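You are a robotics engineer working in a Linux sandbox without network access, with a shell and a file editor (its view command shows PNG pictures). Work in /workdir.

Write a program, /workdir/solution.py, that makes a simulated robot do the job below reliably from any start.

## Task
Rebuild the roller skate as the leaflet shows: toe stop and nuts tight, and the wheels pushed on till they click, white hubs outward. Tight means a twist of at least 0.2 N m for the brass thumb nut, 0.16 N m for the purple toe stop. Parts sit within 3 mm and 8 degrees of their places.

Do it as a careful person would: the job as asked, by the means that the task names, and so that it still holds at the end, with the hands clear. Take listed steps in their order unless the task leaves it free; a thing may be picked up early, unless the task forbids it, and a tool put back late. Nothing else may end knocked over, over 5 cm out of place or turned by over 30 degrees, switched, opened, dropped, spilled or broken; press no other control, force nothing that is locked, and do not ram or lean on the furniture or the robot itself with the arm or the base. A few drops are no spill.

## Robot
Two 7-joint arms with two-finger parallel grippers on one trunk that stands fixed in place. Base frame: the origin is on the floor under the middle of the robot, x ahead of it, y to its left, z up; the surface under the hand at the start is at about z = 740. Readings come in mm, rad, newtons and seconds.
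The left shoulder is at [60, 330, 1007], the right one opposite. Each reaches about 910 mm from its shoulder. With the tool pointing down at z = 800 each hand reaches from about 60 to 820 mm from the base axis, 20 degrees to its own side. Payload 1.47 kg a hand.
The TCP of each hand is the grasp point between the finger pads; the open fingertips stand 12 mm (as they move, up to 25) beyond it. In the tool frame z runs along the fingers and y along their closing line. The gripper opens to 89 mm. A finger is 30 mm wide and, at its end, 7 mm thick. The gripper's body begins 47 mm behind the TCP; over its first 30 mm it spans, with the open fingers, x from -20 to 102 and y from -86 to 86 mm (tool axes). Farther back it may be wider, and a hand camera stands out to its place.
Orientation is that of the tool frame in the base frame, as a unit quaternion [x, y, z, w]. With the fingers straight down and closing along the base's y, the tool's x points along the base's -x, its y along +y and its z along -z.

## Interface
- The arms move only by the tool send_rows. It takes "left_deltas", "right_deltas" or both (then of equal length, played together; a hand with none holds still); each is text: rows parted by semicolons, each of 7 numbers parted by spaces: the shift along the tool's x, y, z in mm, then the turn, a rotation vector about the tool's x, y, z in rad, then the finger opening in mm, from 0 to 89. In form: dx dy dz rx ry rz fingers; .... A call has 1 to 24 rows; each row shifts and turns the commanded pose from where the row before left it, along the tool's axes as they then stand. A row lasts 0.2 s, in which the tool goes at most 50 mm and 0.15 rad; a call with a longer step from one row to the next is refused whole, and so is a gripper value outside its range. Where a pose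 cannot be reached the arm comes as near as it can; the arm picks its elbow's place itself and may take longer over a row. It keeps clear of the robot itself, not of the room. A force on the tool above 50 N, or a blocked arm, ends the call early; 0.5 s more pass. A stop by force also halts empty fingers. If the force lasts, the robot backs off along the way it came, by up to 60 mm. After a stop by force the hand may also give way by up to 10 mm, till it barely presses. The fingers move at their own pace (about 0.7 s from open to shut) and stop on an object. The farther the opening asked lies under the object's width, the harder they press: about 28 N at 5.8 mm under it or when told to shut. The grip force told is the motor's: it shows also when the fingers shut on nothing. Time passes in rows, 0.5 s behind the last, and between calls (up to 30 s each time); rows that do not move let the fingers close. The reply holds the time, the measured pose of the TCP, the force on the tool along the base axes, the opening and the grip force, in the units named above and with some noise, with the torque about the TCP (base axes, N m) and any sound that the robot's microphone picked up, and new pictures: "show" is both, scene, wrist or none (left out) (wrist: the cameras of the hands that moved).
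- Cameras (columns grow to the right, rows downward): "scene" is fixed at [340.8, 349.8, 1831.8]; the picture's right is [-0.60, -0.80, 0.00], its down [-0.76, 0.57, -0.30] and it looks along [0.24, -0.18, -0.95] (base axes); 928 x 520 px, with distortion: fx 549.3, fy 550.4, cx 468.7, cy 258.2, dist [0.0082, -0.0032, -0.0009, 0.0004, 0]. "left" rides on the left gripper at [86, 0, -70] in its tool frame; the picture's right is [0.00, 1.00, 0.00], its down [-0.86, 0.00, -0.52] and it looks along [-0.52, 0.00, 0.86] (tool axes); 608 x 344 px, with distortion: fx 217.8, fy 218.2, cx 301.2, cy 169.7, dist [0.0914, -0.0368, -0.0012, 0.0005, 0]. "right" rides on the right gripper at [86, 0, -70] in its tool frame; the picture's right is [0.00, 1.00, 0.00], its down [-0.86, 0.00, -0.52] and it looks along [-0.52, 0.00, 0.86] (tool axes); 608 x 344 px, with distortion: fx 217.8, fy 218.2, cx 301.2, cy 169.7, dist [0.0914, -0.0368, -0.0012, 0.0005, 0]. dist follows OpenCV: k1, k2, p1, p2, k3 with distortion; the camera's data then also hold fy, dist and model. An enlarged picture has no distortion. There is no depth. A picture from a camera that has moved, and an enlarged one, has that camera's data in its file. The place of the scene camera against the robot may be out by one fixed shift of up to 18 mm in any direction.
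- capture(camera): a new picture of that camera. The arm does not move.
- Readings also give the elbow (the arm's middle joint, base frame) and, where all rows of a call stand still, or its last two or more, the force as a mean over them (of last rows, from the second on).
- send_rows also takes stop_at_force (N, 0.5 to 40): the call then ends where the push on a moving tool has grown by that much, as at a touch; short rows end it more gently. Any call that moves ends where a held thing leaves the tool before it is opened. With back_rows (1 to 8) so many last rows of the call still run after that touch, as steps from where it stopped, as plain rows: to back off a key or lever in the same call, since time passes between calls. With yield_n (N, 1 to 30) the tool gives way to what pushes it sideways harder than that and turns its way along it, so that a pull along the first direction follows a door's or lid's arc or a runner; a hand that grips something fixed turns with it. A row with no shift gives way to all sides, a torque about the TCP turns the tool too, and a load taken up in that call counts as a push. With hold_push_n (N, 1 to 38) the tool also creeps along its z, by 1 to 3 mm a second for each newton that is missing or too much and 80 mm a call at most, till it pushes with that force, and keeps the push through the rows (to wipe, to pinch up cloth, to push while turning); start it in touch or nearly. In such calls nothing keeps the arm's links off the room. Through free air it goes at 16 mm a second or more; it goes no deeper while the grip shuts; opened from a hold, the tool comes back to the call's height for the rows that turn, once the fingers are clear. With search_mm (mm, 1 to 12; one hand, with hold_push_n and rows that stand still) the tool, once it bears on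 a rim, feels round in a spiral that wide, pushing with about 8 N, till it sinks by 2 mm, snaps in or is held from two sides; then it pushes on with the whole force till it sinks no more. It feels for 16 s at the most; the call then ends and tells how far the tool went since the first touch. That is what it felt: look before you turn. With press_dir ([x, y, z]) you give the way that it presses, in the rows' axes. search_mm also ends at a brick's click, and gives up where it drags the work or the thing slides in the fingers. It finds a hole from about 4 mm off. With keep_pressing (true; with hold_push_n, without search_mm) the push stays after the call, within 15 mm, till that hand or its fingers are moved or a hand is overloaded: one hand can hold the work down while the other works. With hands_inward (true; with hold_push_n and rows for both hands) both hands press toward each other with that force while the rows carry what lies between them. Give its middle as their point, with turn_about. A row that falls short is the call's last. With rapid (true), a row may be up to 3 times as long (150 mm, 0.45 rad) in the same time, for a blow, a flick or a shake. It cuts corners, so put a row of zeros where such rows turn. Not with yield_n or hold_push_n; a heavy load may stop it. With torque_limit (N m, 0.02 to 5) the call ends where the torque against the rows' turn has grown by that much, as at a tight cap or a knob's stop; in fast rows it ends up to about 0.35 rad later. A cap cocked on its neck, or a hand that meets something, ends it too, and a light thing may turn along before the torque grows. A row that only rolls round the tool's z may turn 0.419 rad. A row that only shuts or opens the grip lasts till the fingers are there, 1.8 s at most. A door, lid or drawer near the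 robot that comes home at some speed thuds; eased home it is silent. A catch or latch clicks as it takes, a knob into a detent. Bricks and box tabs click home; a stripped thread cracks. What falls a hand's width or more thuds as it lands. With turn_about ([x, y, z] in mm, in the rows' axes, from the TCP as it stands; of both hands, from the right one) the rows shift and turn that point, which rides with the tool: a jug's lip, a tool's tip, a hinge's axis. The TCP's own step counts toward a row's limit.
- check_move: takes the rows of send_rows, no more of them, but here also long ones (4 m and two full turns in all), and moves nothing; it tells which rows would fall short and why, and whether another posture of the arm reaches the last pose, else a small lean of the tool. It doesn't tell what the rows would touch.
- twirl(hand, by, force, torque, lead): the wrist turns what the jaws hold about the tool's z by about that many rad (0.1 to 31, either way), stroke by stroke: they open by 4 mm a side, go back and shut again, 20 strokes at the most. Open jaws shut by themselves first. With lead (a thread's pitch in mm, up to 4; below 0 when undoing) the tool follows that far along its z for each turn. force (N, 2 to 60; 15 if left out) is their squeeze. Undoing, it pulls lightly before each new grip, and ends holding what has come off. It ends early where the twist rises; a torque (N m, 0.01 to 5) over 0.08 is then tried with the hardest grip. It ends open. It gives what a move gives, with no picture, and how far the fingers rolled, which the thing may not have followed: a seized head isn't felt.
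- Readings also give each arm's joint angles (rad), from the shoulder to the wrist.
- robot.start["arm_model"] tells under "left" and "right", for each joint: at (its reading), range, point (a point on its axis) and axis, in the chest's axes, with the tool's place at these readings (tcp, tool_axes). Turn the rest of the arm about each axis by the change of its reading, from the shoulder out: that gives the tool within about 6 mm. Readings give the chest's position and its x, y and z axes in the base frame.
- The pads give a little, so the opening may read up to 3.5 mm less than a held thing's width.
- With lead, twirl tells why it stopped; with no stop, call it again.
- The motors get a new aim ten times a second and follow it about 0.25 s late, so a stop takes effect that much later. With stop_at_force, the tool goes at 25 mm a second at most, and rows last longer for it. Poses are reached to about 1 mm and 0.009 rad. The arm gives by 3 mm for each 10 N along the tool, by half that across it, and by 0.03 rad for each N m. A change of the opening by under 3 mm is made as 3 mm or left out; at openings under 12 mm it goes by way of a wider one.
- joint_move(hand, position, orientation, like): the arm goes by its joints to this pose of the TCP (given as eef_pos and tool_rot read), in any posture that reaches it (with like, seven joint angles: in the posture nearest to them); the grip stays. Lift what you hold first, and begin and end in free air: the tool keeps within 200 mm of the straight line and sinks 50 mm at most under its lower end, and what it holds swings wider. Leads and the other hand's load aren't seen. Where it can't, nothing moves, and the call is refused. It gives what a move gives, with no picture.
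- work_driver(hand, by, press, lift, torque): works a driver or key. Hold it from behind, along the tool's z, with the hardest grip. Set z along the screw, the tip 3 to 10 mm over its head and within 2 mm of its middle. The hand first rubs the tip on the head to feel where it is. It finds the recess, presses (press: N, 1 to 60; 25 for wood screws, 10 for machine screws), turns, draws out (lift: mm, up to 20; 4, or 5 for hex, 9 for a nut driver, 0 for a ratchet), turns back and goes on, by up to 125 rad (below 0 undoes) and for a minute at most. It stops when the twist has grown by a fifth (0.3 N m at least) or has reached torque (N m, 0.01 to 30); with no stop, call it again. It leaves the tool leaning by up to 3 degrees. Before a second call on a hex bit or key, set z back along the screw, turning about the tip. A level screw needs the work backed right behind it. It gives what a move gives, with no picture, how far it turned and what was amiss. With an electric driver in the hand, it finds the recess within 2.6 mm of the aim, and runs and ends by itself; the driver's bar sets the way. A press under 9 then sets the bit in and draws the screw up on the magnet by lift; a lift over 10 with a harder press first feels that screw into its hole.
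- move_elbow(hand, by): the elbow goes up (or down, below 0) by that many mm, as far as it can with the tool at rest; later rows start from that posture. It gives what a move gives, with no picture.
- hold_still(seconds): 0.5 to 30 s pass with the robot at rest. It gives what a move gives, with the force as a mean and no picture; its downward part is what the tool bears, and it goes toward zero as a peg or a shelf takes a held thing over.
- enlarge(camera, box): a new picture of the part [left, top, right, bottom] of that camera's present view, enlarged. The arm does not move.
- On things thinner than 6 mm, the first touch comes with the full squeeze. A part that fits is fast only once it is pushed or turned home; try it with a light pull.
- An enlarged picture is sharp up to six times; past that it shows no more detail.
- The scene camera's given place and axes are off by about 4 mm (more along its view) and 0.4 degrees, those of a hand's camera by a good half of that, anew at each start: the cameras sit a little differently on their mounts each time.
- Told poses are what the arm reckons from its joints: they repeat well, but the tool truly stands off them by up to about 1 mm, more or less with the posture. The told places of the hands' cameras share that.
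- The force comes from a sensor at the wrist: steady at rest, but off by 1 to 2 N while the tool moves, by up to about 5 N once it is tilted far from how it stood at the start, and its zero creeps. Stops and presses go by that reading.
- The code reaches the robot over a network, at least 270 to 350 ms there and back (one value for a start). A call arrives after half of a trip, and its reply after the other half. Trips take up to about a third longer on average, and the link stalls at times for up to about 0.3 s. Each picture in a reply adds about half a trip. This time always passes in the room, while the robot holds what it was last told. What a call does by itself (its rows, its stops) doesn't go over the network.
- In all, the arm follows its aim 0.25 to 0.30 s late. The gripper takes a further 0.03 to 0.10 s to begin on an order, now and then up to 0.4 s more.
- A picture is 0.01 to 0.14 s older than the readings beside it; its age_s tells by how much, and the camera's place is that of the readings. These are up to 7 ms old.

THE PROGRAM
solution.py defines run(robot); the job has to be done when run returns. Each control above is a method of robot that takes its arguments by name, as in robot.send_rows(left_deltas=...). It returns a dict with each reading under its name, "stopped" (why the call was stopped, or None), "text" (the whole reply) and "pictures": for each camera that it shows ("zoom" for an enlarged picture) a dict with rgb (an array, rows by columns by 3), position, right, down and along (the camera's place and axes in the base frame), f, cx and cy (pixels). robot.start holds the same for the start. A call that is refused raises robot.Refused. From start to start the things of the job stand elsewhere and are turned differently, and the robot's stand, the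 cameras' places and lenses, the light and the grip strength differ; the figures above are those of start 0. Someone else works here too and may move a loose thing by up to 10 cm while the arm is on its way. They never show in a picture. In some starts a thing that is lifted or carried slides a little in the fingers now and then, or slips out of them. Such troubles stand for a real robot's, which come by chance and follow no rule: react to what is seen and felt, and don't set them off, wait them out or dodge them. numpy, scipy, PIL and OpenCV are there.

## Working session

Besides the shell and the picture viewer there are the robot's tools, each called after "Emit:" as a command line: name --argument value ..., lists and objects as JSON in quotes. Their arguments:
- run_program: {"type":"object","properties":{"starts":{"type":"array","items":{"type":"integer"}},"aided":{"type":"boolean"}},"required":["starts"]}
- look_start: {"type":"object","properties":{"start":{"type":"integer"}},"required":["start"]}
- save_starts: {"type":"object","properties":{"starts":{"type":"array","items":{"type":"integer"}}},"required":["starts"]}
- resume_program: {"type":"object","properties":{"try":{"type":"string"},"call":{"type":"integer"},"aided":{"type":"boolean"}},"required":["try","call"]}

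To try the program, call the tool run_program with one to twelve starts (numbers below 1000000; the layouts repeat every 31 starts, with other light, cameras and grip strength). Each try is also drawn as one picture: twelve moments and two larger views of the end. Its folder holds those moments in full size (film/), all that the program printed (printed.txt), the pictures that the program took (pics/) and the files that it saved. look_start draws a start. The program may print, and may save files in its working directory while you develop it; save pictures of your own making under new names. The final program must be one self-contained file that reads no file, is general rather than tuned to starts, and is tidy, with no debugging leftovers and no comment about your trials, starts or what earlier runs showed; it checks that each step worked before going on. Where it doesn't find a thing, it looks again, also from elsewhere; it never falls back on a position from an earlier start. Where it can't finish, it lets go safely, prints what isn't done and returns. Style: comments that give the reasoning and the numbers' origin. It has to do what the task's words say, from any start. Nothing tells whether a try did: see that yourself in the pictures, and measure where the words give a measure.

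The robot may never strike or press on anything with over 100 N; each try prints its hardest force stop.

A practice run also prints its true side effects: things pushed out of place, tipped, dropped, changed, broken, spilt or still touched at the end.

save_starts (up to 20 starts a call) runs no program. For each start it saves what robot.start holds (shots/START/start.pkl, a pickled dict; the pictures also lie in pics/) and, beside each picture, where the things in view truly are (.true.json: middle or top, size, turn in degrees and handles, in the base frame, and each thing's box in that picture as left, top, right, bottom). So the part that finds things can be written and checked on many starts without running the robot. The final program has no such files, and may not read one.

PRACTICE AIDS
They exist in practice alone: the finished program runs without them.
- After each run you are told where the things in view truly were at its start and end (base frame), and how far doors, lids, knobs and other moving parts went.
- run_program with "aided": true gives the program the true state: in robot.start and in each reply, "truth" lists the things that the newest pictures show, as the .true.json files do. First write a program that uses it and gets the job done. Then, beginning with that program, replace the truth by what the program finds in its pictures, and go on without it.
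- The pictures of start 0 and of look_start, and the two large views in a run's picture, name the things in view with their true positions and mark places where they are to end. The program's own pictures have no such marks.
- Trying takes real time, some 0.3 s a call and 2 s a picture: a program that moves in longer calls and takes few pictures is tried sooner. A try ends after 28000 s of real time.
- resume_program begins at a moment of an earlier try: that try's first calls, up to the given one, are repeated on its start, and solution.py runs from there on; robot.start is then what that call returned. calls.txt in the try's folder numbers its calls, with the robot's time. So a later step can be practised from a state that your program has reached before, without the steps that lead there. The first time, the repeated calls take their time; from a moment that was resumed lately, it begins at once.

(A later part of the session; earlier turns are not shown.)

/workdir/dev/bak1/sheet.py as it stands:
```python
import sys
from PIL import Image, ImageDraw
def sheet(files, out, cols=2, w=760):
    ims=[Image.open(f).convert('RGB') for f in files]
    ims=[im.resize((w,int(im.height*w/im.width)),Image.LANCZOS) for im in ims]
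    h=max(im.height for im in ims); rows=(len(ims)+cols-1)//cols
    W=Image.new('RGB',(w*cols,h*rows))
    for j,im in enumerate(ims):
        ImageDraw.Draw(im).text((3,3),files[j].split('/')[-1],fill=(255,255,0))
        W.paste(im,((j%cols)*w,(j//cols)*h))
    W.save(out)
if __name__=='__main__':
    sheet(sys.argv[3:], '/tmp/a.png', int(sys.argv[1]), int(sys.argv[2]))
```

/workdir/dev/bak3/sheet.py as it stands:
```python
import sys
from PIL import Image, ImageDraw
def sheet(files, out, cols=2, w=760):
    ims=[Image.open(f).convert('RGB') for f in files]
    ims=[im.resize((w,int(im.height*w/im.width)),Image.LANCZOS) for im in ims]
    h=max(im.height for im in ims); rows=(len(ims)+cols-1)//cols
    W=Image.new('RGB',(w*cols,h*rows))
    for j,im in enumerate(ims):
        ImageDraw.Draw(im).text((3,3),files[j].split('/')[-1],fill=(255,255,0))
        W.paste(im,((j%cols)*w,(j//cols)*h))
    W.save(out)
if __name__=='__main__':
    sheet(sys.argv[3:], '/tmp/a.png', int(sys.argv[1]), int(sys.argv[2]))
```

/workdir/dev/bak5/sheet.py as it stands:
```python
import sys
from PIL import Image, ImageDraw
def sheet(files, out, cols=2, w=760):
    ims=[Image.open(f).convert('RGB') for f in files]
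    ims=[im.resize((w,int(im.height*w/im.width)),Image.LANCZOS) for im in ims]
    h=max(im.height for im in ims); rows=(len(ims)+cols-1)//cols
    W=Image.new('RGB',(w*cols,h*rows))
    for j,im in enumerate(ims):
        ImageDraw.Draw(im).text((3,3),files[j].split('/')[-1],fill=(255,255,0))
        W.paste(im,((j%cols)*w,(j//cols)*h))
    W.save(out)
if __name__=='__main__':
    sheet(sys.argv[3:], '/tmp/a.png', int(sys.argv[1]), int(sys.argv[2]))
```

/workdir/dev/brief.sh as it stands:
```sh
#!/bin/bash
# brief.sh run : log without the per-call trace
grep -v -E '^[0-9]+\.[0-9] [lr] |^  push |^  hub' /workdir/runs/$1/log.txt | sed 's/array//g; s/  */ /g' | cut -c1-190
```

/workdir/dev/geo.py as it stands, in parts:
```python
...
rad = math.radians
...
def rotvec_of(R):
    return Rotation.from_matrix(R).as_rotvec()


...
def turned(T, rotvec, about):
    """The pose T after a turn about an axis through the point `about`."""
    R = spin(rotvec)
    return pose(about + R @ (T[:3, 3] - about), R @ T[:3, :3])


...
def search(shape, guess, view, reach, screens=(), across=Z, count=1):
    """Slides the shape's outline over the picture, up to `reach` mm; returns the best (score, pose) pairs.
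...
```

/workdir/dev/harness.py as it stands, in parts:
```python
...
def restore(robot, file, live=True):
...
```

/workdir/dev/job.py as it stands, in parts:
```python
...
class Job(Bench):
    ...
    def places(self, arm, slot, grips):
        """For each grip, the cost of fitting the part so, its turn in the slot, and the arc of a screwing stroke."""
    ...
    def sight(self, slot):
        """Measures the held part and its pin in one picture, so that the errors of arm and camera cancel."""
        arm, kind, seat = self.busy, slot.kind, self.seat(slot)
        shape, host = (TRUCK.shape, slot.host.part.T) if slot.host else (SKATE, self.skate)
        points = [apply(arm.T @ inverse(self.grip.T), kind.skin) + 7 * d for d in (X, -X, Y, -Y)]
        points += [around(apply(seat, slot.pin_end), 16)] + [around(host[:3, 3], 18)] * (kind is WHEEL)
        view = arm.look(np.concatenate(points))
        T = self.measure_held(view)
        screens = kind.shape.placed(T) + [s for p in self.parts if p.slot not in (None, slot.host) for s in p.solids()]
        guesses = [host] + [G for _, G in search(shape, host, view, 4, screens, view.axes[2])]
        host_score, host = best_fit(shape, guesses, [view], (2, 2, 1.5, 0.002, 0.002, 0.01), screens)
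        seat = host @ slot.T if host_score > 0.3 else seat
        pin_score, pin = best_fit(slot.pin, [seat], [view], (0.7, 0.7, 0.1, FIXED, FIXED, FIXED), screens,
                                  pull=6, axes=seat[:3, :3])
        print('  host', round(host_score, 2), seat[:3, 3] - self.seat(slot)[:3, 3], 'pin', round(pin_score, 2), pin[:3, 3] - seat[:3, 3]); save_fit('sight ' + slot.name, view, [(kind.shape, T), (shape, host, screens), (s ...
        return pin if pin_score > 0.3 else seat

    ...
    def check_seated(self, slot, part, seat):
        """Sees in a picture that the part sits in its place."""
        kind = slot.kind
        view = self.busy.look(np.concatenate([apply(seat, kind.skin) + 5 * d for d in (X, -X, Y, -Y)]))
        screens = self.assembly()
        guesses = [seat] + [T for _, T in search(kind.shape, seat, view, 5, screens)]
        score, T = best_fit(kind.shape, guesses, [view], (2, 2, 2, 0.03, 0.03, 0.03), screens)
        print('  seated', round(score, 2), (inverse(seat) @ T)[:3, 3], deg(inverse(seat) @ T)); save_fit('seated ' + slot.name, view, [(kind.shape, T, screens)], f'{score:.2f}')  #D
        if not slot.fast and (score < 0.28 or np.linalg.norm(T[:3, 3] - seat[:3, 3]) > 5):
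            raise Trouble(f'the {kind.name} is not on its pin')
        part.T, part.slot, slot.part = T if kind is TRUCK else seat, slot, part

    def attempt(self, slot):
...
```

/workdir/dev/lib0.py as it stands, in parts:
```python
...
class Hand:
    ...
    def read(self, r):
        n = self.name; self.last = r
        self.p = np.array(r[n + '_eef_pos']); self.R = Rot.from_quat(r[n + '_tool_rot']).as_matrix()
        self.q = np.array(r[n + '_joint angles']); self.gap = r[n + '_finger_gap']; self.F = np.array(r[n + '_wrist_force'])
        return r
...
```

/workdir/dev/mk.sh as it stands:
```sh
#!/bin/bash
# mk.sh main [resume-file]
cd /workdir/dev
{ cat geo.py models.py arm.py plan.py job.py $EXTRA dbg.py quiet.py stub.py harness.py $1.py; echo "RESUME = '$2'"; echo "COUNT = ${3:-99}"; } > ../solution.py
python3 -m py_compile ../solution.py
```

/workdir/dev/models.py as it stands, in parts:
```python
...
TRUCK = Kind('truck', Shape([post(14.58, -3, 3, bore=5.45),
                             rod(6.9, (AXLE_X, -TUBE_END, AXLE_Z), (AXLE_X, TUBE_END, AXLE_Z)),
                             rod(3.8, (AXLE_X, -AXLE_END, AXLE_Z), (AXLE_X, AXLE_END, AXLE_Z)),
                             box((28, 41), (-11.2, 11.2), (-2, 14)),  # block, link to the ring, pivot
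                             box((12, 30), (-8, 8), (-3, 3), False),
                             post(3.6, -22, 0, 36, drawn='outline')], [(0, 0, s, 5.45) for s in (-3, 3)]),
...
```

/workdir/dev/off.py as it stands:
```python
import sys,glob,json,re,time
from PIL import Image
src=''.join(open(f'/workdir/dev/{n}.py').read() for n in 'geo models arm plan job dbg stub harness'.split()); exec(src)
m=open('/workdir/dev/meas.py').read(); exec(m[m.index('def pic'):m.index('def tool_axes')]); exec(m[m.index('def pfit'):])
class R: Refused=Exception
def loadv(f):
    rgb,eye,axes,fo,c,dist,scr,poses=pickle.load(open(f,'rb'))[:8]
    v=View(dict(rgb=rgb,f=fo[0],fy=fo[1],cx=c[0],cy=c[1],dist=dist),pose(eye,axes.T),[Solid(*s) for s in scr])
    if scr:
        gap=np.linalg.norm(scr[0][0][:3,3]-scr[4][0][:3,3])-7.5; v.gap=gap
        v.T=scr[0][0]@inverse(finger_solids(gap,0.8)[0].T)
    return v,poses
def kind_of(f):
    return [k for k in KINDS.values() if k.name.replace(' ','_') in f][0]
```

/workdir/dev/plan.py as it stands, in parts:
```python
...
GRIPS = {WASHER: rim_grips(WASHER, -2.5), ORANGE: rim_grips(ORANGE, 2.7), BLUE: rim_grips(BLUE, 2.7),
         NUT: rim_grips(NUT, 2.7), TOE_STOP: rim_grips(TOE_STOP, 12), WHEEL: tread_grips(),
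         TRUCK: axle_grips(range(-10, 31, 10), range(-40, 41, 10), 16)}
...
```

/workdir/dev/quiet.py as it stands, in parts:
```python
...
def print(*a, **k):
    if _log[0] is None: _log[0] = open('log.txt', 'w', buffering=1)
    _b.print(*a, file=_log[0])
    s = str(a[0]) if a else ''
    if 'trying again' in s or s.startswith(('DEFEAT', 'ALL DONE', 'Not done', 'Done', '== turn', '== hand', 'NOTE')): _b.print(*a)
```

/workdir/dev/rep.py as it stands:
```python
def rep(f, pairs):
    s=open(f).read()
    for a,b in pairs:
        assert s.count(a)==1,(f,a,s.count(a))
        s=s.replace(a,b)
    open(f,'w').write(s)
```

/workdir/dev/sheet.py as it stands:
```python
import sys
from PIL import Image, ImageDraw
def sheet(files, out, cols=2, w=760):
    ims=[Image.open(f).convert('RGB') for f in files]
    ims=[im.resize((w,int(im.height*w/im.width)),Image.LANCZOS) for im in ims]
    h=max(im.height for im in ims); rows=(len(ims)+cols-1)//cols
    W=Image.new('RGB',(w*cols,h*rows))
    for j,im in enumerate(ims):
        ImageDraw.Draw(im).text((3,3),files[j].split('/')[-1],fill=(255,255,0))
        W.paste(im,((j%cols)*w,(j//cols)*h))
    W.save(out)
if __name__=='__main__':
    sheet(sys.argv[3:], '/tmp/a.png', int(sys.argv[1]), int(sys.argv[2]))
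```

```bash
cd /workdir/dev; ./brief.sh 052_start20 | grep -E '^calib|^skate|^board|^==| host' | cut -c1-110; python3 - <<'EOF'
import glob,re,numpy as np
rows=[]
for f in sorted(glob.glob('/workdir/runs/0[45][0-9]_*/log.txt')):
    cur=''
    for l in open(f):
        if l.startswith('== '): cur=l[3:].split(' cost')[0]
        m=re.match(r'  host (\S+) \[(.*?)\] pin (\S+)',l)
        if m:
            v=np.array(m[2].split(),float); rows.append((round(np.linalg.norm(v),1),v.tolist(),m[1],m[3],cur,f.split('/')[-2]))
for r in sorted(rows)[::-1][:14]: print(r)
print(np.percentile([r[0] for r in rows],[50,90,99]))
EOF
```

```text
calib left 0.53 [ 3.29 -2.06 -1.79]
calib right 0.59 [-0.33 -1.67 4.61]
skate 0.78 [718.02 113.38 900.95] [0.03 0. 0.26]
board 1 0.7 [669.05 375.7 750.5 ] [ 0. 0. -1.35]
board -1 0.6 [ 752.09 -198.81 750.82] [-0. 0. 5.28]
== toe stop: left cost 4.67 from [641.02 -11.67 755.57] z [ 0.3 0.17 -0.94] -> [ 0.32 0.12 -0.94] arc 180
 host 0.7 [-0.51 0.21 0.33] pin 0.64 [ 0.15 -0.14 -0. ]
== lower rear steel washer: left cost 2.21 from [666.46 265.73 761. ] z [ 0.31 -0.39 -0.87] -> [ 0.47 -0.17 -0
 host 0.76 [ 0.21 -0.21 0.39] pin 0.62 [ 0.1 -0.1 0. ]
== lower front steel washer: right cost 2.12 from [ 757.16 -253.57 761.32] z [ 0.41 -0.28 -0.87] -> [ 0.38 0.3
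 host 0.78 [ 1.78 -3.6 2.44] pin 0.7 [ 0.02 0.1 -0. ]
== rear orange cushion: right cost 3.38 from [ 747.03 -144.04 756.82] z [ 0.37 0.53 -0.77] -> [ 0.56 0.32 -0.7
 host 0.73 [ 1.27 -4.29 2.76] pin 0.81 [-0.03 0.07 0. ]
== front orange cushion: left cost 2.28 from [667.76 320.72 756.5 ] z [ 0.31 -0.39 -0.87] -> [ 0.25 -0.43 -0.8
 host 0.7 [ 0.85 -0.53 0.86] pin 0.61 [-0.03 -0.1 0. ]
== rear truck: left cost 2.40 from [553.69 446.44 777.7 ] z [ 0.33 -0.18 -0.93] -> [ 0.34 -0.17 -0.93] arc 0
 host 0.8 [ 1.43 -1.4 0.01] pin 0.41 [-0.28 -0.01 0. ]
== front truck: right cost 4.08 from [ 641.85 -277.29 778.02] z [ 0.05 -0.5 -0.87] -> [-0. 0.5 -0.87] arc 0
 host 0.65 [ 0.71 -3.9 1.66] pin 0.28 [-0.31 0.05 -0. ]
== rear blue cushion: left cost 2.21 from [669.05 375.7 756. ] z [ 0.64 -0.02 -0.77] -> [ 0.63 0.11 -0.77] arc
 host 0.82 [-0.56 -0.35 1.03] pin 0.69 [-0. -0.04 0. ]
(np.float64(5.3), [1.27, -4.29, 2.76], '0.73', '0.81', 'rear orange cushion: right', '052_start20')
(np.float64(4.7), [1.78, -3.6, 2.44], '0.78', '0.7', 'lower front steel washer: right', '052_start20')
(np.float64(4.3), [0.71, -3.9, 1.66], '0.65', '0.28', 'front truck: right', '052_start20')
(np.float64(4.2), [1.11, -3.92, -0.8], '0.56', '0.3', 'rear left wheel: right', '047_start50')
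(np.float64(3.1), [-0.88, -2.2, 2.04], '0.91', '0.84', 'upper front steel washer: right', '047_start38')
(np.float64(3.0), [-0.72, -2.13, 1.94], '0.81', '0.66', 'front blue cushion: right', '047_start38')
(np.float64(3.0), [-2.73, -0.83, 0.81], '0.75', '0.32', 'rear right wheel: right', '047_start38')
(np.float64(2.9), [1.76, 0.71, 2.22], '0.78', '0.76', 'lower front steel washer: right', '042_start11')
(np.float64(2.9), [1.59, 0.8, 2.3], '0.73', '0.65', 'front orange cushion: right', '042_start11')
(np.float64(2.9), [-2.8, 0.24, 0.74], '0.75', '0.55', 'rear brass thumb nut: left', '043_start49')
(np.float64(2.8), [-0.04, -2.77, 0.2], '0.77', '0.33', 'rear truck: left', '043_start49')
(np.float64(2.8), [-1.27, -1.14, -2.25], '0.56', '0.19', 'rear right wheel: right', '047_start50')
(np.float64(2.8), [-1.57, -2.22, 0.47], '0.77', '0.58', 'front blue cushion: right', '049_start49')
(np.float64(2.7), [2.03, 0.61, 1.69], '0.74', '0.61', 'front blue cushion: right', '042_start11')
[1.3   2.4   4.201]
```

```bash
cd /workdir/dev; python3 - <<'EOF'
from rep import rep
rep('job.py',[("""        part.T, part.slot, slot.part = T if kind is TRUCK else seat, slot, part
""","""        # The two hands may disagree by 5 mm, so the model keeps to the skate's own measures. A truck has some play.
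        seat = self.seat(slot)
        play = rotvec_of(T[:3, :3] @ seat[:3, :3].T) * Z * (kind is TRUCK)
        part.T, part.slot, slot.part = turned(seat, play, seat[:3, 3]), slot, part
"""),
("search(shape, host, view, 4, screens, view.axes[2])","search(shape, host, view, 7, screens, view.axes[2])")])
EOF
cat > t50.py <<'EOF'
exec(open('/workdir/dev/off.py').read())
import random
for run in ('052_start20','047_start50'):
  f=sorted(glob.glob(f'/workdir/runs/{run}/ck*.pkl'),key=lambda f:int(f.split('ck')[-1][:-4]))[0]
  for yaws in ((0,0),(6,6),(-6,6),(6,-6),(-6,-6)):
    job=restore(R(),f,live=False); out=[]; y=list(yaws)
    for slot in job.slots:
        c=[min(map(first,job.places(a,slot,GRIPS[slot.kind]))) for a in job.arms]
        out.append('%.1f'%min(c))
        part=[p for p in job.parts if p.kind is slot.kind and not p.slot][0]; seat=job.seat(slot)
        part.T,part.slot,slot.part=turned(seat,rad(y.pop())*Z if slot.kind is TRUCK else 0*Z,seat[:3,3]),slot,part
    print(run,yaws,*out)
EOF
python3 t50.py; python3 - <<'EOF'
import glob,re,collections,numpy as np
d=collections.defaultdict(list)
for f in glob.glob('/workdir/runs/0[45][0-9]_*/log.txt'):
    cur='';n=0
    for l in open(f):
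        if l.startswith('== '): cur=l[3:].split(':')[0].split()[-1]; n=0
        m=re.match(r'  (pressed|felt|top) (-?\d+\.\d+)',l)
        if m:
            k=m[1]
            if k=='top': k+='0' if n==0 else 'n'; n+=1
            d[k,cur].append(float(m[2]))
for k in sorted(d): print(k,len(d[k]),np.sort(d[k])[:4],np.median(d[k]),np.sort(d[k])[-7:])
EOF
```

```text
052_start20 (0, 0) 2.3 0.9 0.6 0.8 0.6 0.7 0.6 1.0 0.6 0.8 0.6 4.6 3.2 1.1 1.6 1.0 1.0
052_start20 (6, 6) 2.3 0.9 0.6 0.8 0.6 0.7 0.6 0.7 0.7 0.7 0.6 4.6 3.2 1.1 1.7 0.9 1.1
052_start20 (-6, 6) 2.3 0.9 0.6 0.8 0.6 0.7 0.6 0.7 0.6 0.7 0.6 4.6 3.2 1.1 1.4 1.1 1.1
052_start20 (6, -6) 2.3 0.9 0.6 0.8 0.6 0.7 0.6 0.8 0.7 0.7 0.6 4.6 3.2 1.2 1.5 0.9 1.1
052_start20 (-6, -6) 2.3 0.9 0.6 0.8 0.6 0.7 0.6 0.8 0.6 0.7 0.6 4.6 3.2 1.2 1.3 1.1 1.1
047_start50 (0, 0) 2.2 0.8 0.6 0.7 0.8 0.6 0.7 0.6 0.6 0.7 0.6 2.2 2.8 1.2 1.1 1.1 1.5
047_start50 (6, 6) 2.2 0.8 0.6 0.7 0.8 0.6 0.7 0.7 0.6 0.6 0.8 2.2 2.8 1.2 1.1 1.2 1.3
047_start50 (-6, 6) 2.2 0.8 0.6 0.7 0.8 0.6 0.7 0.7 0.6 0.6 0.7 2.2 2.8 1.2 1.1 1.2 1.8
047_start50 (6, -6) 2.2 0.8 0.6 0.7 0.8 0.6 0.7 0.6 0.6 0.6 0.8 2.2 2.8 1.3 1.1 1.2 1.3
047_start50 (-6, -6) 2.2 0.8 0.6 0.7 0.8 0.6 0.7 0.6 0.6 0.6 0.7 2.2 2.8 1.3 1.1 1.2 1.8
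('felt', 'cushion') 45 [-5.08 -4.48 -2.23 -2.14] -0.86 [-0.26 -0.26 -0.14 -0.12 -0.04  0.01  0.2 ]
('felt', 'nut') 43 [-9.19 -3.27 -3.13 -2.51] 7.6 [ 8.89  9.03  9.41  9.87  9.89 10.72 11.74]
('felt', 'stop') 18 [3.59 4.11 4.14 4.29] 4.785 [4.82 4.99 5.19 5.22 5.48 5.48 5.49]
('felt', 'truck') 10 [-3.42 -3.01 -2.45 -1.87] -1.1800000000000002 [-1.87 -1.24 -1.12 -1.06 -0.64  0.03  1.11]
('felt', 'washer') 30 [-3.21 -2.5  -2.43 -1.91] -0.715 [-0.26 -0.21 -0.03 -0.01  0.12  0.31  0.66]
('felt', 'wheel') 24 [-1.14 -0.44 -0.42 -0.26] 0.95 [1.73 1.96 1.98 2.14 2.42 2.44 2.7 ]
('pressed', 'cushion') 71 [-1.71 -1.25 -1.13 -1.12] 10.48 [42.77 42.82 42.95 43.28 43.34 43.34 44.26]
('pressed', 'truck') 36 [-1.42 -1.39 -1.27 -1.04] -0.165 [12.39 12.66 13.61 30.82 31.13 31.42 31.67]
('pressed', 'washer') 68 [-2.32 -0.9  -0.87 -0.78] 0.625 [24.93 40.28 48.25 48.35 48.94 49.11 49.46]
('pressed', 'wheel') 64 [-1.15 -0.64 -0.21  0.05] 3.8200000000000003 [18.54 18.99 25.43 25.49 26.02 26.08 26.47]
('top0', 'nut') 40 [-10.24 -10.2   -9.97  -9.72] -1.59 [-0.66 -0.6  -0.58 -0.56 -0.09 -0.    0.12]
('top0', 'stop') 18 [-3.75 -3.27 -3.04 -2.93] -2.42 [-2.09 -2.02 -2.02 -1.91 -1.82 -1.48 -1.3 ]
('topn', 'nut') 82 [-1.01 -0.87 -0.81 -0.55] 0.025 [0.45 0.48 0.58 0.86 0.88 0.94 1.03]
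('topn', 'stop') 11 [0.72 0.84 0.89 0.95] 1.07 [1.01 1.07 1.16 1.3  1.38 1.55 1.64]
```

```bash
cd /workdir/dev; ./mk.sh main ""
```

```text
(no output)
```

Emit:
run_program --starts '[20,54,42,44,45,46,47]'

```text
start 20: the program ran to its end; ended at 1739 s after 855 calls; force stops 0; side effects: none; picture: runs/053_start20/film.png
truly, at the start (base frame, mm): steel washer middle [668.0, 262.0, 760.0], turned -92.0 degrees; orange cushion middle [670.0, 317.0, 756.0], turned -92.0 degrees; blue cushion middle [671.0, 372.0, 755.0], turned -92.0 degrees; steel washer middle [673.0, 427.0, 760.0], turned -92.0 degrees; skate truck middle [569.0, 443.0, 773.0], turned -2.0 degrees; steel washer middle [740.0, -88.0, 760.0], turned -84.0 degrees; orange cushion middle [746.0, -143.0, 756.0], turned -84.0 degrees; blue cushion middle [751.0, -197.0, 755.0], turned -84.0 degrees; steel washer middle [756.0, -252.0, 760.0], turned -84.0 degrees; skate truck middle [654.0, -275.0, 773.0], turned 6.0 degrees; pink wheel middle [563.0, 262.0, 780.0], turned -69.0 degrees; pink wheel middle [565.0, 330.0, 780.0], turned -69.0 degrees; brass thumb nut middle [675.0, 485.0, 755.0], turned -92.0 degrees; pink wheel middle [636.0, -95.0, 780.0], turned -107.0 degrees; pink wheel middle [642.0, -163.0, 780.0], turned -107.0 degrees; brass thumb nut middle [762.0, -310.0, 755.0], turned -84.0 degrees
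truly, at the end (base frame, mm): steel washer middle [760.0, 111.0, 912.0], turned -57.0 degrees; orange cushion middle [760.0, 111.0, 921.0], turned -59.0 degrees; blue cushion middle [761.0, 110.0, 938.0], turned -94.0 degrees; steel washer middle [760.0, 110.0, 946.0], turned -17.0 degrees; skate truck middle [773.0, 111.0, 926.0], turned 0.0 degrees; steel washer middle [677.0, 110.0, 946.0], turned -54.0 degrees; orange cushion middle [676.0, 109.0, 921.0], turned -131.0 degrees; blue cushion middle [676.0, 110.0, 938.0], turned -66.0 degrees; steel washer middle [676.0, 109.0, 912.0], turned -10.0 degrees; skate truck middle [663.0, 109.0, 926.0], turned 180.0 degrees; pink wheel middle [784.0, 162.0, 942.0], turned 180.0 degrees; pink wheel middle [653.0, 161.0, 942.0], turned 0.0 degrees; brass thumb nut middle [760.0, 110.0, 954.0], turned 9.0 degrees; pink wheel middle [652.0, 58.0, 942.0], turned 0.0 degrees; pink wheel middle [784.0, 59.0, 942.0], turned 0.0 degrees; brass thumb nut middle [676.0, 110.0, 954.0], turned -58.0 degrees
front blue cushion: the blue cushion slipped out of the fingers; trying again
front left wheel: the wheel slipped out of the fingers; trying again
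== turn over wheel: right cost 10.26 w 54.0 z [ 0.55  0.66 -0.5 ] [ 658.71  -46.73 1022.7 ] fit
front left wheel: the wheel slipped out of the fingers; trying again
== turn over wheel: right cost 10.38 w 54.0 z [ 0.49  0.59 -0.65] [ 657.93  113.27 1021.03] fit
Done: the skate is rebuilt.

start 54: the program ran to its end; ended at 1555 s after 737 calls; force stops 0; side effects: none; picture: runs/053_start54/film.png
truly, at the start (base frame, mm): steel washer middle [725.0, 267.0, 760.0], turned -86.0 degrees; orange cushion middle [721.0, 322.0, 756.0], turned -86.0 degrees; blue cushion middle [717.0, 376.0, 755.0], turned -86.0 degrees; steel washer middle [713.0, 431.0, 760.0], turned -86.0 degrees; skate truck middle [609.0, 437.0, 773.0], turned 4.0 degrees; steel washer middle [718.0, -113.0, 760.0], turned -80.0 degrees; orange cushion middle [727.0, -168.0, 756.0], turned -80.0 degrees; blue cushion middle [736.0, -222.0, 755.0], turned -80.0 degrees; steel washer middle [746.0, -276.0, 760.0], turned -80.0 degrees; skate truck middle [645.0, -306.0, 773.0], turned 10.0 degrees; pink wheel middle [621.0, 256.0, 780.0], turned -63.0 degrees; pink wheel middle [616.0, 324.0, 780.0], turned -63.0 degrees; brass thumb nut middle [709.0, 489.0, 755.0], turned -86.0 degrees; pink wheel middle [614.0, -128.0, 780.0], turned -103.0 degrees; pink wheel middle [625.0, -195.0, 780.0], turned -103.0 degrees; brass thumb nut middle [756.0, -333.0, 755.0], turned -80.0 degrees
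truly, at the end (base frame, mm): steel washer middle [761.0, 110.0, 912.0], turned -54.0 degrees; orange cushion middle [761.0, 110.0, 921.0], turned -162.0 degrees; blue cushion middle [760.0, 110.0, 938.0], turned -23.0 degrees; steel washer middle [760.0, 110.0, 946.0], turned -14.0 degrees; skate truck middle [773.0, 111.0, 926.0], turned -1.0 degrees; steel washer middle [676.0, 110.0, 946.0], turned -39.0 degrees; orange cushion middle [676.0, 110.0, 921.0], turned -9.0 degrees; blue cushion middle [676.0, 110.0, 938.0], turned -23.0 degrees; steel washer middle [676.0, 109.0, 912.0], turned -90.0 degrees; skate truck middle [663.0, 110.0, 926.0], turned -179.0 degrees; pink wheel middle [651.0, 161.0, 942.0], turned -179.0 degrees; pink wheel middle [784.0, 162.0, 942.0], turned 179.0 degrees; brass thumb nut middle [760.0, 110.0, 954.0], turned 10.0 degrees; pink wheel middle [653.0, 58.0, 942.0], turned 1.0 degrees; pink wheel middle [783.0, 59.0, 942.0], turned -1.0 degrees; brass thumb nut middle [676.0, 110.0, 954.0], turned 53.0 degrees
Done: the skate is rebuilt.

start 42: the program ran to its end; ended at 1572 s after 735 calls; force stops 0; side effects: none; picture: runs/053_start42/film.png
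truly, at the start (base frame, mm): steel washer middle [694.0, 231.0, 760.0], turned -94.0 degrees; orange cushion middle [698.0, 285.0, 756.0], turned -94.0 degrees; blue cushion middle [702.0, 340.0, 755.0], turned -94.0 degrees; steel washer middle [705.0, 395.0, 760.0], turned -94.0 degrees; skate truck middle [603.0, 415.0, 773.0], turned -4.0 degrees; steel washer middle [693.0, -113.0, 760.0], turned -90.0 degrees; orange cushion middle [693.0, -168.0, 756.0], turned -90.0 degrees; blue cushion middle [694.0, -223.0, 755.0], turned -90.0 degrees; steel washer middle [694.0, -278.0, 760.0], turned -90.0 degrees; skate truck middle [590.0, -292.0, 773.0], turned 0.0 degrees; pink wheel middle [589.0, 235.0, 780.0], turned -71.0 degrees; pink wheel middle [594.0, 303.0, 780.0], turned -72.0 degrees; brass thumb nut middle [709.0, 453.0, 755.0], turned -94.0 degrees; pink wheel middle [588.0, -111.0, 780.0], turned -112.0 degrees; pink wheel middle [588.0, -179.0, 780.0], turned -112.0 degrees; brass thumb nut middle [694.0, -336.0, 755.0], turned -90.0 degrees
truly, at the end (base frame, mm): steel washer middle [760.0, 111.0, 912.0], turned -58.0 degrees; orange cushion middle [760.0, 111.0, 921.0], turned -58.0 degrees; blue cushion middle [760.0, 110.0, 938.0], turned -28.0 degrees; steel washer middle [760.0, 110.0, 946.0], turned -23.0 degrees; skate truck middle [773.0, 111.0, 926.0], turned 0.0 degrees; steel washer middle [677.0, 110.0, 946.0], turned -32.0 degrees; orange cushion middle [676.0, 111.0, 921.0], turned 4.0 degrees; blue cushion middle [676.0, 110.0, 938.0], turned -21.0 degrees; steel washer middle [676.0, 111.0, 912.0], turned 3.0 degrees; skate truck middle [664.0, 110.0, 926.0], turned -179.0 degrees; pink wheel middle [652.0, 161.0, 942.0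], turned -179.0 degrees; pink wheel middle [784.0, 162.0, 942.0], turned -180.0 degrees; brass thumb nut middle [760.0, 110.0, 954.0], turned 5.0 degrees; pink wheel middle [654.0, 58.0, 942.0], turned 1.0 degrees; pink wheel middle [784.0, 59.0, 942.0], turned 0.0 degrees; brass thumb nut middle [676.0, 110.0, 954.0], turned 53.0 degrees
front brass thumb nut: the brass thumb nut slipped out of the fingers; trying again
Done: the skate is rebuilt.

start 44: the program ran to its end; ended at 1434 s after 703 calls; force stops 0; side effects: none; picture: runs/053_start44/film.png
truly, at the start (base frame, mm): steel washer middle [695.0, 264.0, 760.0], turned -95.0 degrees; orange cushion middle [700.0, 319.0, 756.0], turned -95.0 degrees; blue cushion middle [705.0, 374.0, 755.0], turned -95.0 degrees; steel washer middle [709.0, 428.0, 760.0], turned -95.0 degrees; skate truck middle [607.0, 450.0, 773.0], turned -5.0 degrees; steel washer middle [749.0, -12.0, 760.0], turned -85.0 degrees; orange cushion middle [754.0, -67.0, 756.0], turned -85.0 degrees; blue cushion middle [759.0, -121.0, 755.0], turned -85.0 degrees; steel washer middle [763.0, -176.0, 760.0], turned -85.0 degrees; skate truck middle [661.0, -199.0, 773.0], turned 5.0 degrees; pink wheel middle [590.0, 270.0, 780.0], turned -72.0 degrees; pink wheel middle [596.0, 337.0, 780.0], turned -72.0 degrees; brass thumb nut middle [714.0, 486.0, 755.0], turned -95.0 degrees; pink wheel middle [644.0, -18.0, 780.0], turned -107.0 degrees; pink wheel middle [650.0, -86.0, 780.0], turned -107.0 degrees; brass thumb nut middle [769.0, -234.0, 755.0], turned -85.0 degrees
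truly, at the end (base frame, mm): steel washer middle [760.0, 110.0, 912.0], turned -59.0 degrees; orange cushion middle [760.0, 111.0, 921.0], turned -58.0 degrees; blue cushion middle [760.0, 110.0, 938.0], turned -30.0 degrees; steel washer middle [760.0, 110.0, 946.0], turned -21.0 degrees; skate truck middle [663.0, 109.0, 926.0], turned 180.0 degrees; steel washer middle [676.0, 110.0, 946.0], turned -101.0 degrees; orange cushion middle [675.0, 110.0, 921.0], turned -89.0 degrees; blue cushion middle [676.0, 110.0, 938.0], turned -133.0 degrees; steel washer middle [675.0, 110.0, 912.0], turned -20.0 degrees; skate truck middle [773.0, 111.0, 926.0], turned 0.0 degrees; pink wheel middle [652.0, 161.0, 942.0], turned 180.0 degrees; pink wheel middle [784.0, 162.0, 942.0], turned 180.0 degrees; brass thumb nut middle [760.0, 110.0, 954.0], turned -3.0 degrees; pink wheel middle [783.0, 59.0, 942.0], turned 0.0 degrees; pink wheel middle [652.0, 58.0, 942.0], turned 0.0 degrees; brass thumb nut middle [676.0, 110.0, 954.0], turned 44.0 degrees
Done: the skate is rebuilt.

start 45: the program ran to its end; ended at 1554 s after 785 calls; force stops 0; side effects: none; picture: runs/053_start45/film.png
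truly, at the start (base frame, mm): steel washer middle [705.0, 254.0, 760.0], turned -85.0 degrees; orange cushion middle [699.0, 309.0, 756.0], turned -85.0 degrees; blue cushion middle [694.0, 364.0, 755.0], turned -85.0 degrees; steel washer middle [689.0, 419.0, 760.0], turned -85.0 degrees; skate truck middle [584.0, 422.0, 773.0], turned 5.0 degrees; steel washer middle [731.0, -48.0, 760.0], turned -81.0 degrees; orange cushion middle [740.0, -102.0, 756.0], turned -81.0 degrees; blue cushion middle [749.0, -157.0, 755.0], turned -81.0 degrees; steel washer middle [758.0, -211.0, 760.0], turned -81.0 degrees; skate truck middle [658.0, -241.0, 773.0], turned 9.0 degrees; pink wheel middle [600.0, 241.0, 780.0], turned -62.0 degrees; pink wheel middle [594.0, 309.0, 780.0], turned -62.0 degrees; brass thumb nut middle [683.0, 476.0, 755.0], turned -85.0 degrees; pink wheel middle [627.0, -62.0, 780.0], turned -103.0 degrees; pink wheel middle [638.0, -129.0, 780.0], turned -103.0 degrees; brass thumb nut middle [768.0, -268.0, 755.0], turned -81.0 degrees
truly, at the end (base frame, mm): steel washer middle [760.0, 110.0, 912.0], turned -54.0 degrees; orange cushion middle [760.0, 111.0, 921.0], turned -162.0 degrees; blue cushion middle [760.0, 111.0, 938.0], turned -26.0 degrees; steel washer middle [760.0, 110.0, 946.0], turned -16.0 degrees; skate truck middle [773.0, 111.0, 926.0], turned -1.0 degrees; steel washer middle [677.0, 110.0, 946.0], turned -54.0 degrees; orange cushion middle [675.0, 110.0, 921.0], turned -20.0 degrees; blue cushion middle [676.0, 109.0, 938.0], turned -132.0 degrees; steel washer middle [675.0, 110.0, 912.0], turned -3.0 degrees; skate truck middle [663.0, 109.0, 926.0], turned 180.0 degrees; pink wheel middle [784.0, 162.0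, 942.0], turned 179.0 degrees; pink wheel middle [652.0, 161.0, 942.0], turned 180.0 degrees; brass thumb nut middle [760.0, 110.0, 954.0], turned 13.0 degrees; pink wheel middle [652.0, 58.0, 942.0], turned 0.0 degrees; pink wheel middle [784.0, 59.0, 942.0], turned -1.0 degrees; brass thumb nut middle [676.0, 110.0, 954.0], turned 55.0 degrees
Done: the skate is rebuilt.

start 46: the program ran to its end; ended at 1323 s after 476 calls; force stops 0; side effects: none; picture: runs/053_start46/film.png
truly, at the start (base frame, mm): steel washer middle [676.0, 204.0, 760.0], turned -101.0 degrees; orange cushion middle [687.0, 258.0, 756.0], turned -101.0 degrees; blue cushion middle [698.0, 312.0, 755.0], turned -101.0 degrees; steel washer middle [709.0, 366.0, 760.0], turned -101.0 degrees; skate truck middle [610.0, 399.0, 773.0], turned -11.0 degrees; steel washer middle [743.0, -160.0, 760.0], turned -113.0 degrees; orange cushion middle [721.0, -211.0, 756.0], turned -113.0 degrees; blue cushion middle [699.0, -261.0, 755.0], turned -113.0 degrees; steel washer middle [677.0, -312.0, 760.0], turned -113.0 degrees; skate truck middle [577.0, -283.0, 773.0], turned -23.0 degrees; pink wheel middle [573.0, 222.0, 780.0], turned -79.0 degrees; pink wheel middle [586.0, 289.0, 780.0], turned -79.0 degrees; brass thumb nut middle [720.0, 423.0, 755.0], turned -101.0 degrees; pink wheel middle [647.0, -116.0, 780.0], turned -136.0 degrees; pink wheel middle [621.0, -179.0, 780.0], turned -136.0 degrees; brass thumb nut middle [655.0, -365.0, 755.0], turned -113.0 degrees
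truly, at the end (base frame, mm): steel washer middle [676.0, 204.0, 760.0], turned -101.0 degrees; orange cushion middle [761.0, 110.0, 921.0], turned -70.0 degrees; blue cushion middle [698.0, 312.0, 755.0], turned -101.0 degrees; steel washer middle [759.0, 110.0, 912.0], turned -65.0 degrees; skate truck middle [773.0, 109.0, 926.0], turned 0.0 degrees; steel washer middle [744.0, -161.0, 760.0], turned -113.0 degrees; orange cushion middle [676.0, 110.0, 921.0], turned -170.0 degrees; blue cushion middle [701.0, -262.0, 755.0], turned -113.0 degrees; steel washer middle [676.0, 110.0, 913.0], turned -20.0 degrees; skate truck middle [723.0, -197.0, 768.0], turned -161.0 degrees; pink wheel middle [573.0, 222.0, 780.0], turned -82.0 degrees; pink wheel middle [586.0, 289.0, 780.0], turned -88.0 degrees; brass thumb nut middle [720.0, 423.0, 755.0], turned -101.0 degrees; pink wheel middle [649.0, -116.0, 780.0], turned -26.0 degrees; pink wheel middle [633.0, -156.0, 781.0], turned -96.0 degrees; brass thumb nut middle [655.0, -365.0, 755.0], turned -113.0 degrees
rear truck: the truck slipped out of the fingers; trying again
== turn: drag truck right 26.1 [ 707.67 -202.45  793.75] [ 60.62 -35.     0.  ] [ 0.4  -0.14 -0.91]
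== turn: drag truck right 26.0 [ 707.9  -202.19  793.55] [ 60.62 -35.     0.  ] [ 0.4  -0.14 -0.91]
== turn: drag truck right 26.1 [ 708.09 -202.36  793.69] [ 60.62 -35.     0.  ] [ 0.4  -0.14 -0.91]
== turn: drag truck right 26.0 [ 707.88 -202.18  793.63] [ 60.62 -35.     0.  ] [ 0.4  -0.14 -0.91]
== turn: drag truck right 25.7 [ 707.2  -203.05  794.7 ] [ 60.62 -35.     0.  ] [ 0.4  -0.14 -0.91]
== turn: drag truck right 25.7 [ 707.72 -202.48  793.46] [ 60.62 -35.     0.  ] [ 0.4  -0.14 -0.91]
== turn: drag truck right 25.7 [ 708.01 -202.7   793.48] [ 60.62 -35.     0.  ] [ 0.4  -0.14 -0.91]
== turn: drag truck right 25.6 [ 708.78 -202.8   793.72] [ 60.62 -35.     0.  ] [ 0.4  -0.14 -0.91]
== turn: drag truck right 25.6 [ 707.35 -203.78  794.72] [ 60.62 -35.     0.  ] [ 0.4  -0.14 -0.91]
== turn: drag truck right 25.5 [ 708.49 -202.01  793.55] [ 60.62 -35.     0.  ] [ 0.4  -0.14 -0.91]
== turn: drag truck right 25.5 [ 708.75 -202.59  793.89] [ 60.62 -35.     0.  ] [ 0.4  -0.14 -0.91]
== turn: drag truck right 25.5 [ 708.87 -202.72  793.58] [ 60.62 -35.     0.  ] [ 0.4  -0.14 -0.91]
DEFEAT the front truck could not be fitted
Not done: front truck not fitted; rear blue cushion not fitted; front blue cushion not fitted; upper rear steel washer not fitted; upper front steel washer not fitted; rear brass thumb nut not fitted; front brass thumb nut not fitted; rear left wheel not fitted; rear right wheel not fitted; front right wheel not fitted; front left wheel not fitted.

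start 47: the program ran to its end; ended at 1558 s after 740 calls; force stops 0; side effects: none; picture: runs/053_start47/film.png
truly, at the start (base frame, mm): steel washer middle [722.0, 309.0, 760.0], turned -94.0 degrees; orange cushion middle [726.0, 364.0, 756.0], turned -94.0 degrees; blue cushion middle [729.0, 419.0, 755.0], turned -94.0 degrees; steel washer middle [732.0, 474.0, 760.0], turned -94.0 degrees; skate truck middle [629.0, 493.0, 773.0], turned -4.0 degrees; steel washer middle [739.0, -78.0, 760.0], turned -73.0 degrees; orange cushion middle [755.0, -130.0, 756.0], turned -73.0 degrees; blue cushion middle [772.0, -183.0, 755.0], turned -73.0 degrees; steel washer middle [788.0, -235.0, 760.0], turned -73.0 degrees; skate truck middle [693.0, -279.0, 773.0], turned 17.0 degrees; pink wheel middle [617.0, 312.0, 780.0], turned -71.0 degrees; pink wheel middle [622.0, 380.0, 780.0], turned -71.0 degrees; brass thumb nut middle [736.0, 531.0, 755.0], turned -94.0 degrees; pink wheel middle [638.0, -106.0, 780.0], turned -95.0 degrees; pink wheel middle [658.0, -171.0, 780.0], turned -95.0 degrees; brass thumb nut middle [806.0, -291.0, 755.0], turned -73.0 degrees
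truly, at the end (base frame, mm): steel washer middle [760.0, 110.0, 912.0], turned -169.0 degrees; orange cushion middle [761.0, 110.0, 921.0], turned -60.0 degrees; blue cushion middle [760.0, 111.0, 938.0], turned -30.0 degrees; steel washer middle [760.0, 111.0, 946.0], turned -33.0 degrees; skate truck middle [773.0, 111.0, 926.0], turned -1.0 degrees; steel washer middle [676.0, 110.0, 912.0], turned -20.0 degrees; orange cushion middle [675.0, 110.0, 921.0], turned -9.0 degrees; blue cushion middle [675.0, 110.0, 938.0], turned -121.0 degrees; steel washer middle [676.0, 110.0, 946.0], turned -121.0 degrees; skate truck middle [663.0, 109.0, 926.0], turned 180.0 degrees; pink wheel middle [652.0, 161.0, 942.0], turned 180.0 degrees; pink wheel middle [785.0, 162.0, 942.0], turned 179.0 degrees; brass thumb nut middle [760.0, 110.0, 954.0], turned -15.0 degrees; pink wheel middle [784.0, 59.0, 942.0], turned -1.0 degrees; pink wheel middle [652.0, 58.0, 942.0], turned 0.0 degrees; brass thumb nut middle [676.0, 110.0, 954.0], turned -31.0 degrees
toe stop: the fingers closed to 0.0 mm on the toe stop; trying again
Done: the skate is rebuilt.
```

```bash
cd /workdir; ./dev/brief.sh 053_start20 | sed -n '/== front left wheel/,$p' | cut -c1-150; ./dev/brief.sh 053_start46 | sed -n '/== rear truck/,$p' | head -24 | cut -c1-150; python3 dev/sheet.py 2 600 runs/053_start20/f*inspect*.jpg $(ls runs/053_start46/f*stray2*.jpg | head -2); ls runs/053_start20/f*inspect*.jpg
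```

```text
== front left wheel: left cost 3.34 from [563.21 333.19 780.5 ] z [ 0.16 -0.23 -0.96] -> [ 0.84 -0.23 -0.49] arc 0
 pick wheel 0.67 (([565.51, 332.39, 777.57]), ([ 2.3 , -0.8 , -2.93]), ([ 0. , -0. , 0.06]))
front left wheel: the wheel slipped out of the fingers; trying again
 wide wheel [564.89 331.44 755. ] [[554.0, 330.0, 765.0], [570.0, 366.0, 765.0], [593.0, 334.0, 765.0]]
 stray 0.78 [569.79 342.86 769.5 ] [-0.02 0. -1. ]
 two looks 0.78 [570.01 342.86 769.81] [-0. -0. -1.] leaning 0.78 [569.93 342.86 769.83] [-0.01 -0. -1. ]
 air 4.7
 room -1.7 True
== turn over wheel: right cost 10.26 w 54.0 z [ 0.55 0.66 -0.5 ] [ 658.71 -46.73 1022.7 ] fit
 pick wheel 0.67 (([573.66, 339.64, 772.22]), ([ 3.66, -3.22, 2.4 ]), ([-0., 0., 0.]))
front left wheel: the wheel slipped out of the fingers; trying again
 wide wheel [577.73 322.86 755. ] [[583.0, 326.0, 765.0], [548.0, 343.0, 765.0], [581.0, 365.0, 765.0]]
 stray 0.78 [569.97 341.62 769.93] [-0.01 -0.01 -1. ]
 two looks 0.74 [569.99 341.32 770.21] [-0. 0. -1.] leaning 0.75 [569.92 341.28 770.26] [-0.01 0.01 -1. ]
 air 5.1
 room -1.3 True
== turn over wheel: right cost 10.38 w 54.0 z [ 0.49 0.59 -0.65] [ 657.93 113.27 1021.03] fit
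 pick wheel 0.7 (([573.61, 338.19, 772.09]), ([ 3.62, -3.13, 1.88]), ([-0., 0., -0.]))
 held 0.67 [-0.23 0.07 -0.5 ] [ 0.06 -0.05 0. ] slid 0.72 [-0.11 -0.02 -1.15] [ 0.61 0.63 -0.03]
 handed 53.9 [ 1.9 1.7 -0.2] [-0.1 -0.6 -0.8] [-0.67 0.14 -0.43]
 held 0.6 [ 0.19 -0.71 -0.43] [-0.17 -0.14 0. ] slid 0.61 [ 0.23 -0.85 -0.28] [-0.37 -0.61 -0.03]
 host 0.64 [ 1.23 -0.37 0.72] pin 0.3 [0.09 0. 0.03]
 pressed -0.32 [-0.31 -0.68 -0.42]
 seated 0.65 [ 0.22 -1.16 -1.39] [ 0.02 -0.32 0. ]
CHECKPOINT 846
 inspect rear left wheel 0.72 [ 0.06 -0.19 1.54]
 inspect front left wheel 0.67 [-0.61 0.55 -0.47]
 inspect rear right wheel 0.72 [1.25 0.51 3.86]
 inspect front right wheel 0.68 [-2.12 -1.22 5.03]
Done: the skate is rebuilt.
== rear truck: left cost 3.15 from [ 565.1 -277.62 777.78] z [ 0.29 -0.5 -0.81] -> [ 0.47 -0.34 -0.81] arc 0
 pick truck 0.8 (([ 563.96, -279.06, 777.99]), ([-1.14, -1.43, 0.21]), ([-0. , 0. , 0.46]))
rear truck: the truck slipped out of the fingers; trying again
 wide truck [ 616.7 -168.71 755. ] [[697.0, -198.0, 772.0], [627.0, -168.0, 772.0], [432.0, -130.0, 762.0]]
 stray 0.71 [ 731.16 -193.08 758. ] [ 0.37 -0.02 -0.93]
 two looks 0.6 [ 731.44 -193.11 757.55] [ 0.35 0.04 -0.93] leaning 0.65 [ 731.39 -193.17 758.57] [ 0.4 0.01 -0.92]
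 air 0.1
 room -0.5 True
== rear truck: left cost 2.41 from [599.17 401.75 777.99] z [ 0.3 -0.24 -0.93] -> [ 0.34 -0.17 -0.92] arc 0
 pick truck 0.69 (([596.88, 400.12, 777.82]), ([-2.29, -1.63, -0.17]), ([-0. , -0. , 0.06]))
 held 0.7 [0.49 0.46 0.35] [ 0.01 0.03 -0.09] slid 0.71 [0.55 0.64 0.18] [-0.17 0.77 -0.22]
 host 0.78 [-0.1 -2.01 0.45] pin 0.36 [-0.18 0.09 0. ]
 pressed 13.04 [ 0.28 0.43 13.04]
 felt -0.97 [-0.36 0.28 -0.97]
 seated 0.67 [-0.08 -0.34 0.55] [-0.17 -0.15 0.04]
CHECKPOINT 295
== turn: drag truck right 26.1 [ 707.67 -202.45 793.75] [ 60.62 -35. 0. ] [ 0.4 -0.14 -0.91]
 wide truck [ 792.02 -228.17 755. ] [[686.0, -201.0, 772.0], [713.0, -271.0, 772.0]]
 stray 0.64 [ 733.62 -191.25 756.13] [-0.41 -0.24 0.88]
 two looks 0.57 [ 732.34 -192.38 756.34] [ 0.39 0. -0.92] leaning 0.65 [ 731.67 -192.85 757.26] [ 0.4 0. -0.92]
 air -1.2
 room -0.6 True
== turn: drag truck right 26.0 [ 707.9 -202.19 793.55] [ 60.62 -35. 0. ] [ 0.4 -0.14 -0.91]
 wide truck [ 792.43 -227.96 755. ] [[685.0, -201.0, 772.0]]
runs/053_start20/f077_inspect.jpg
runs/053_start20/f078_inspect.jpg
runs/053_start20/f079_inspect.jpg
runs/053_start20/f080_inspect.jpg
```

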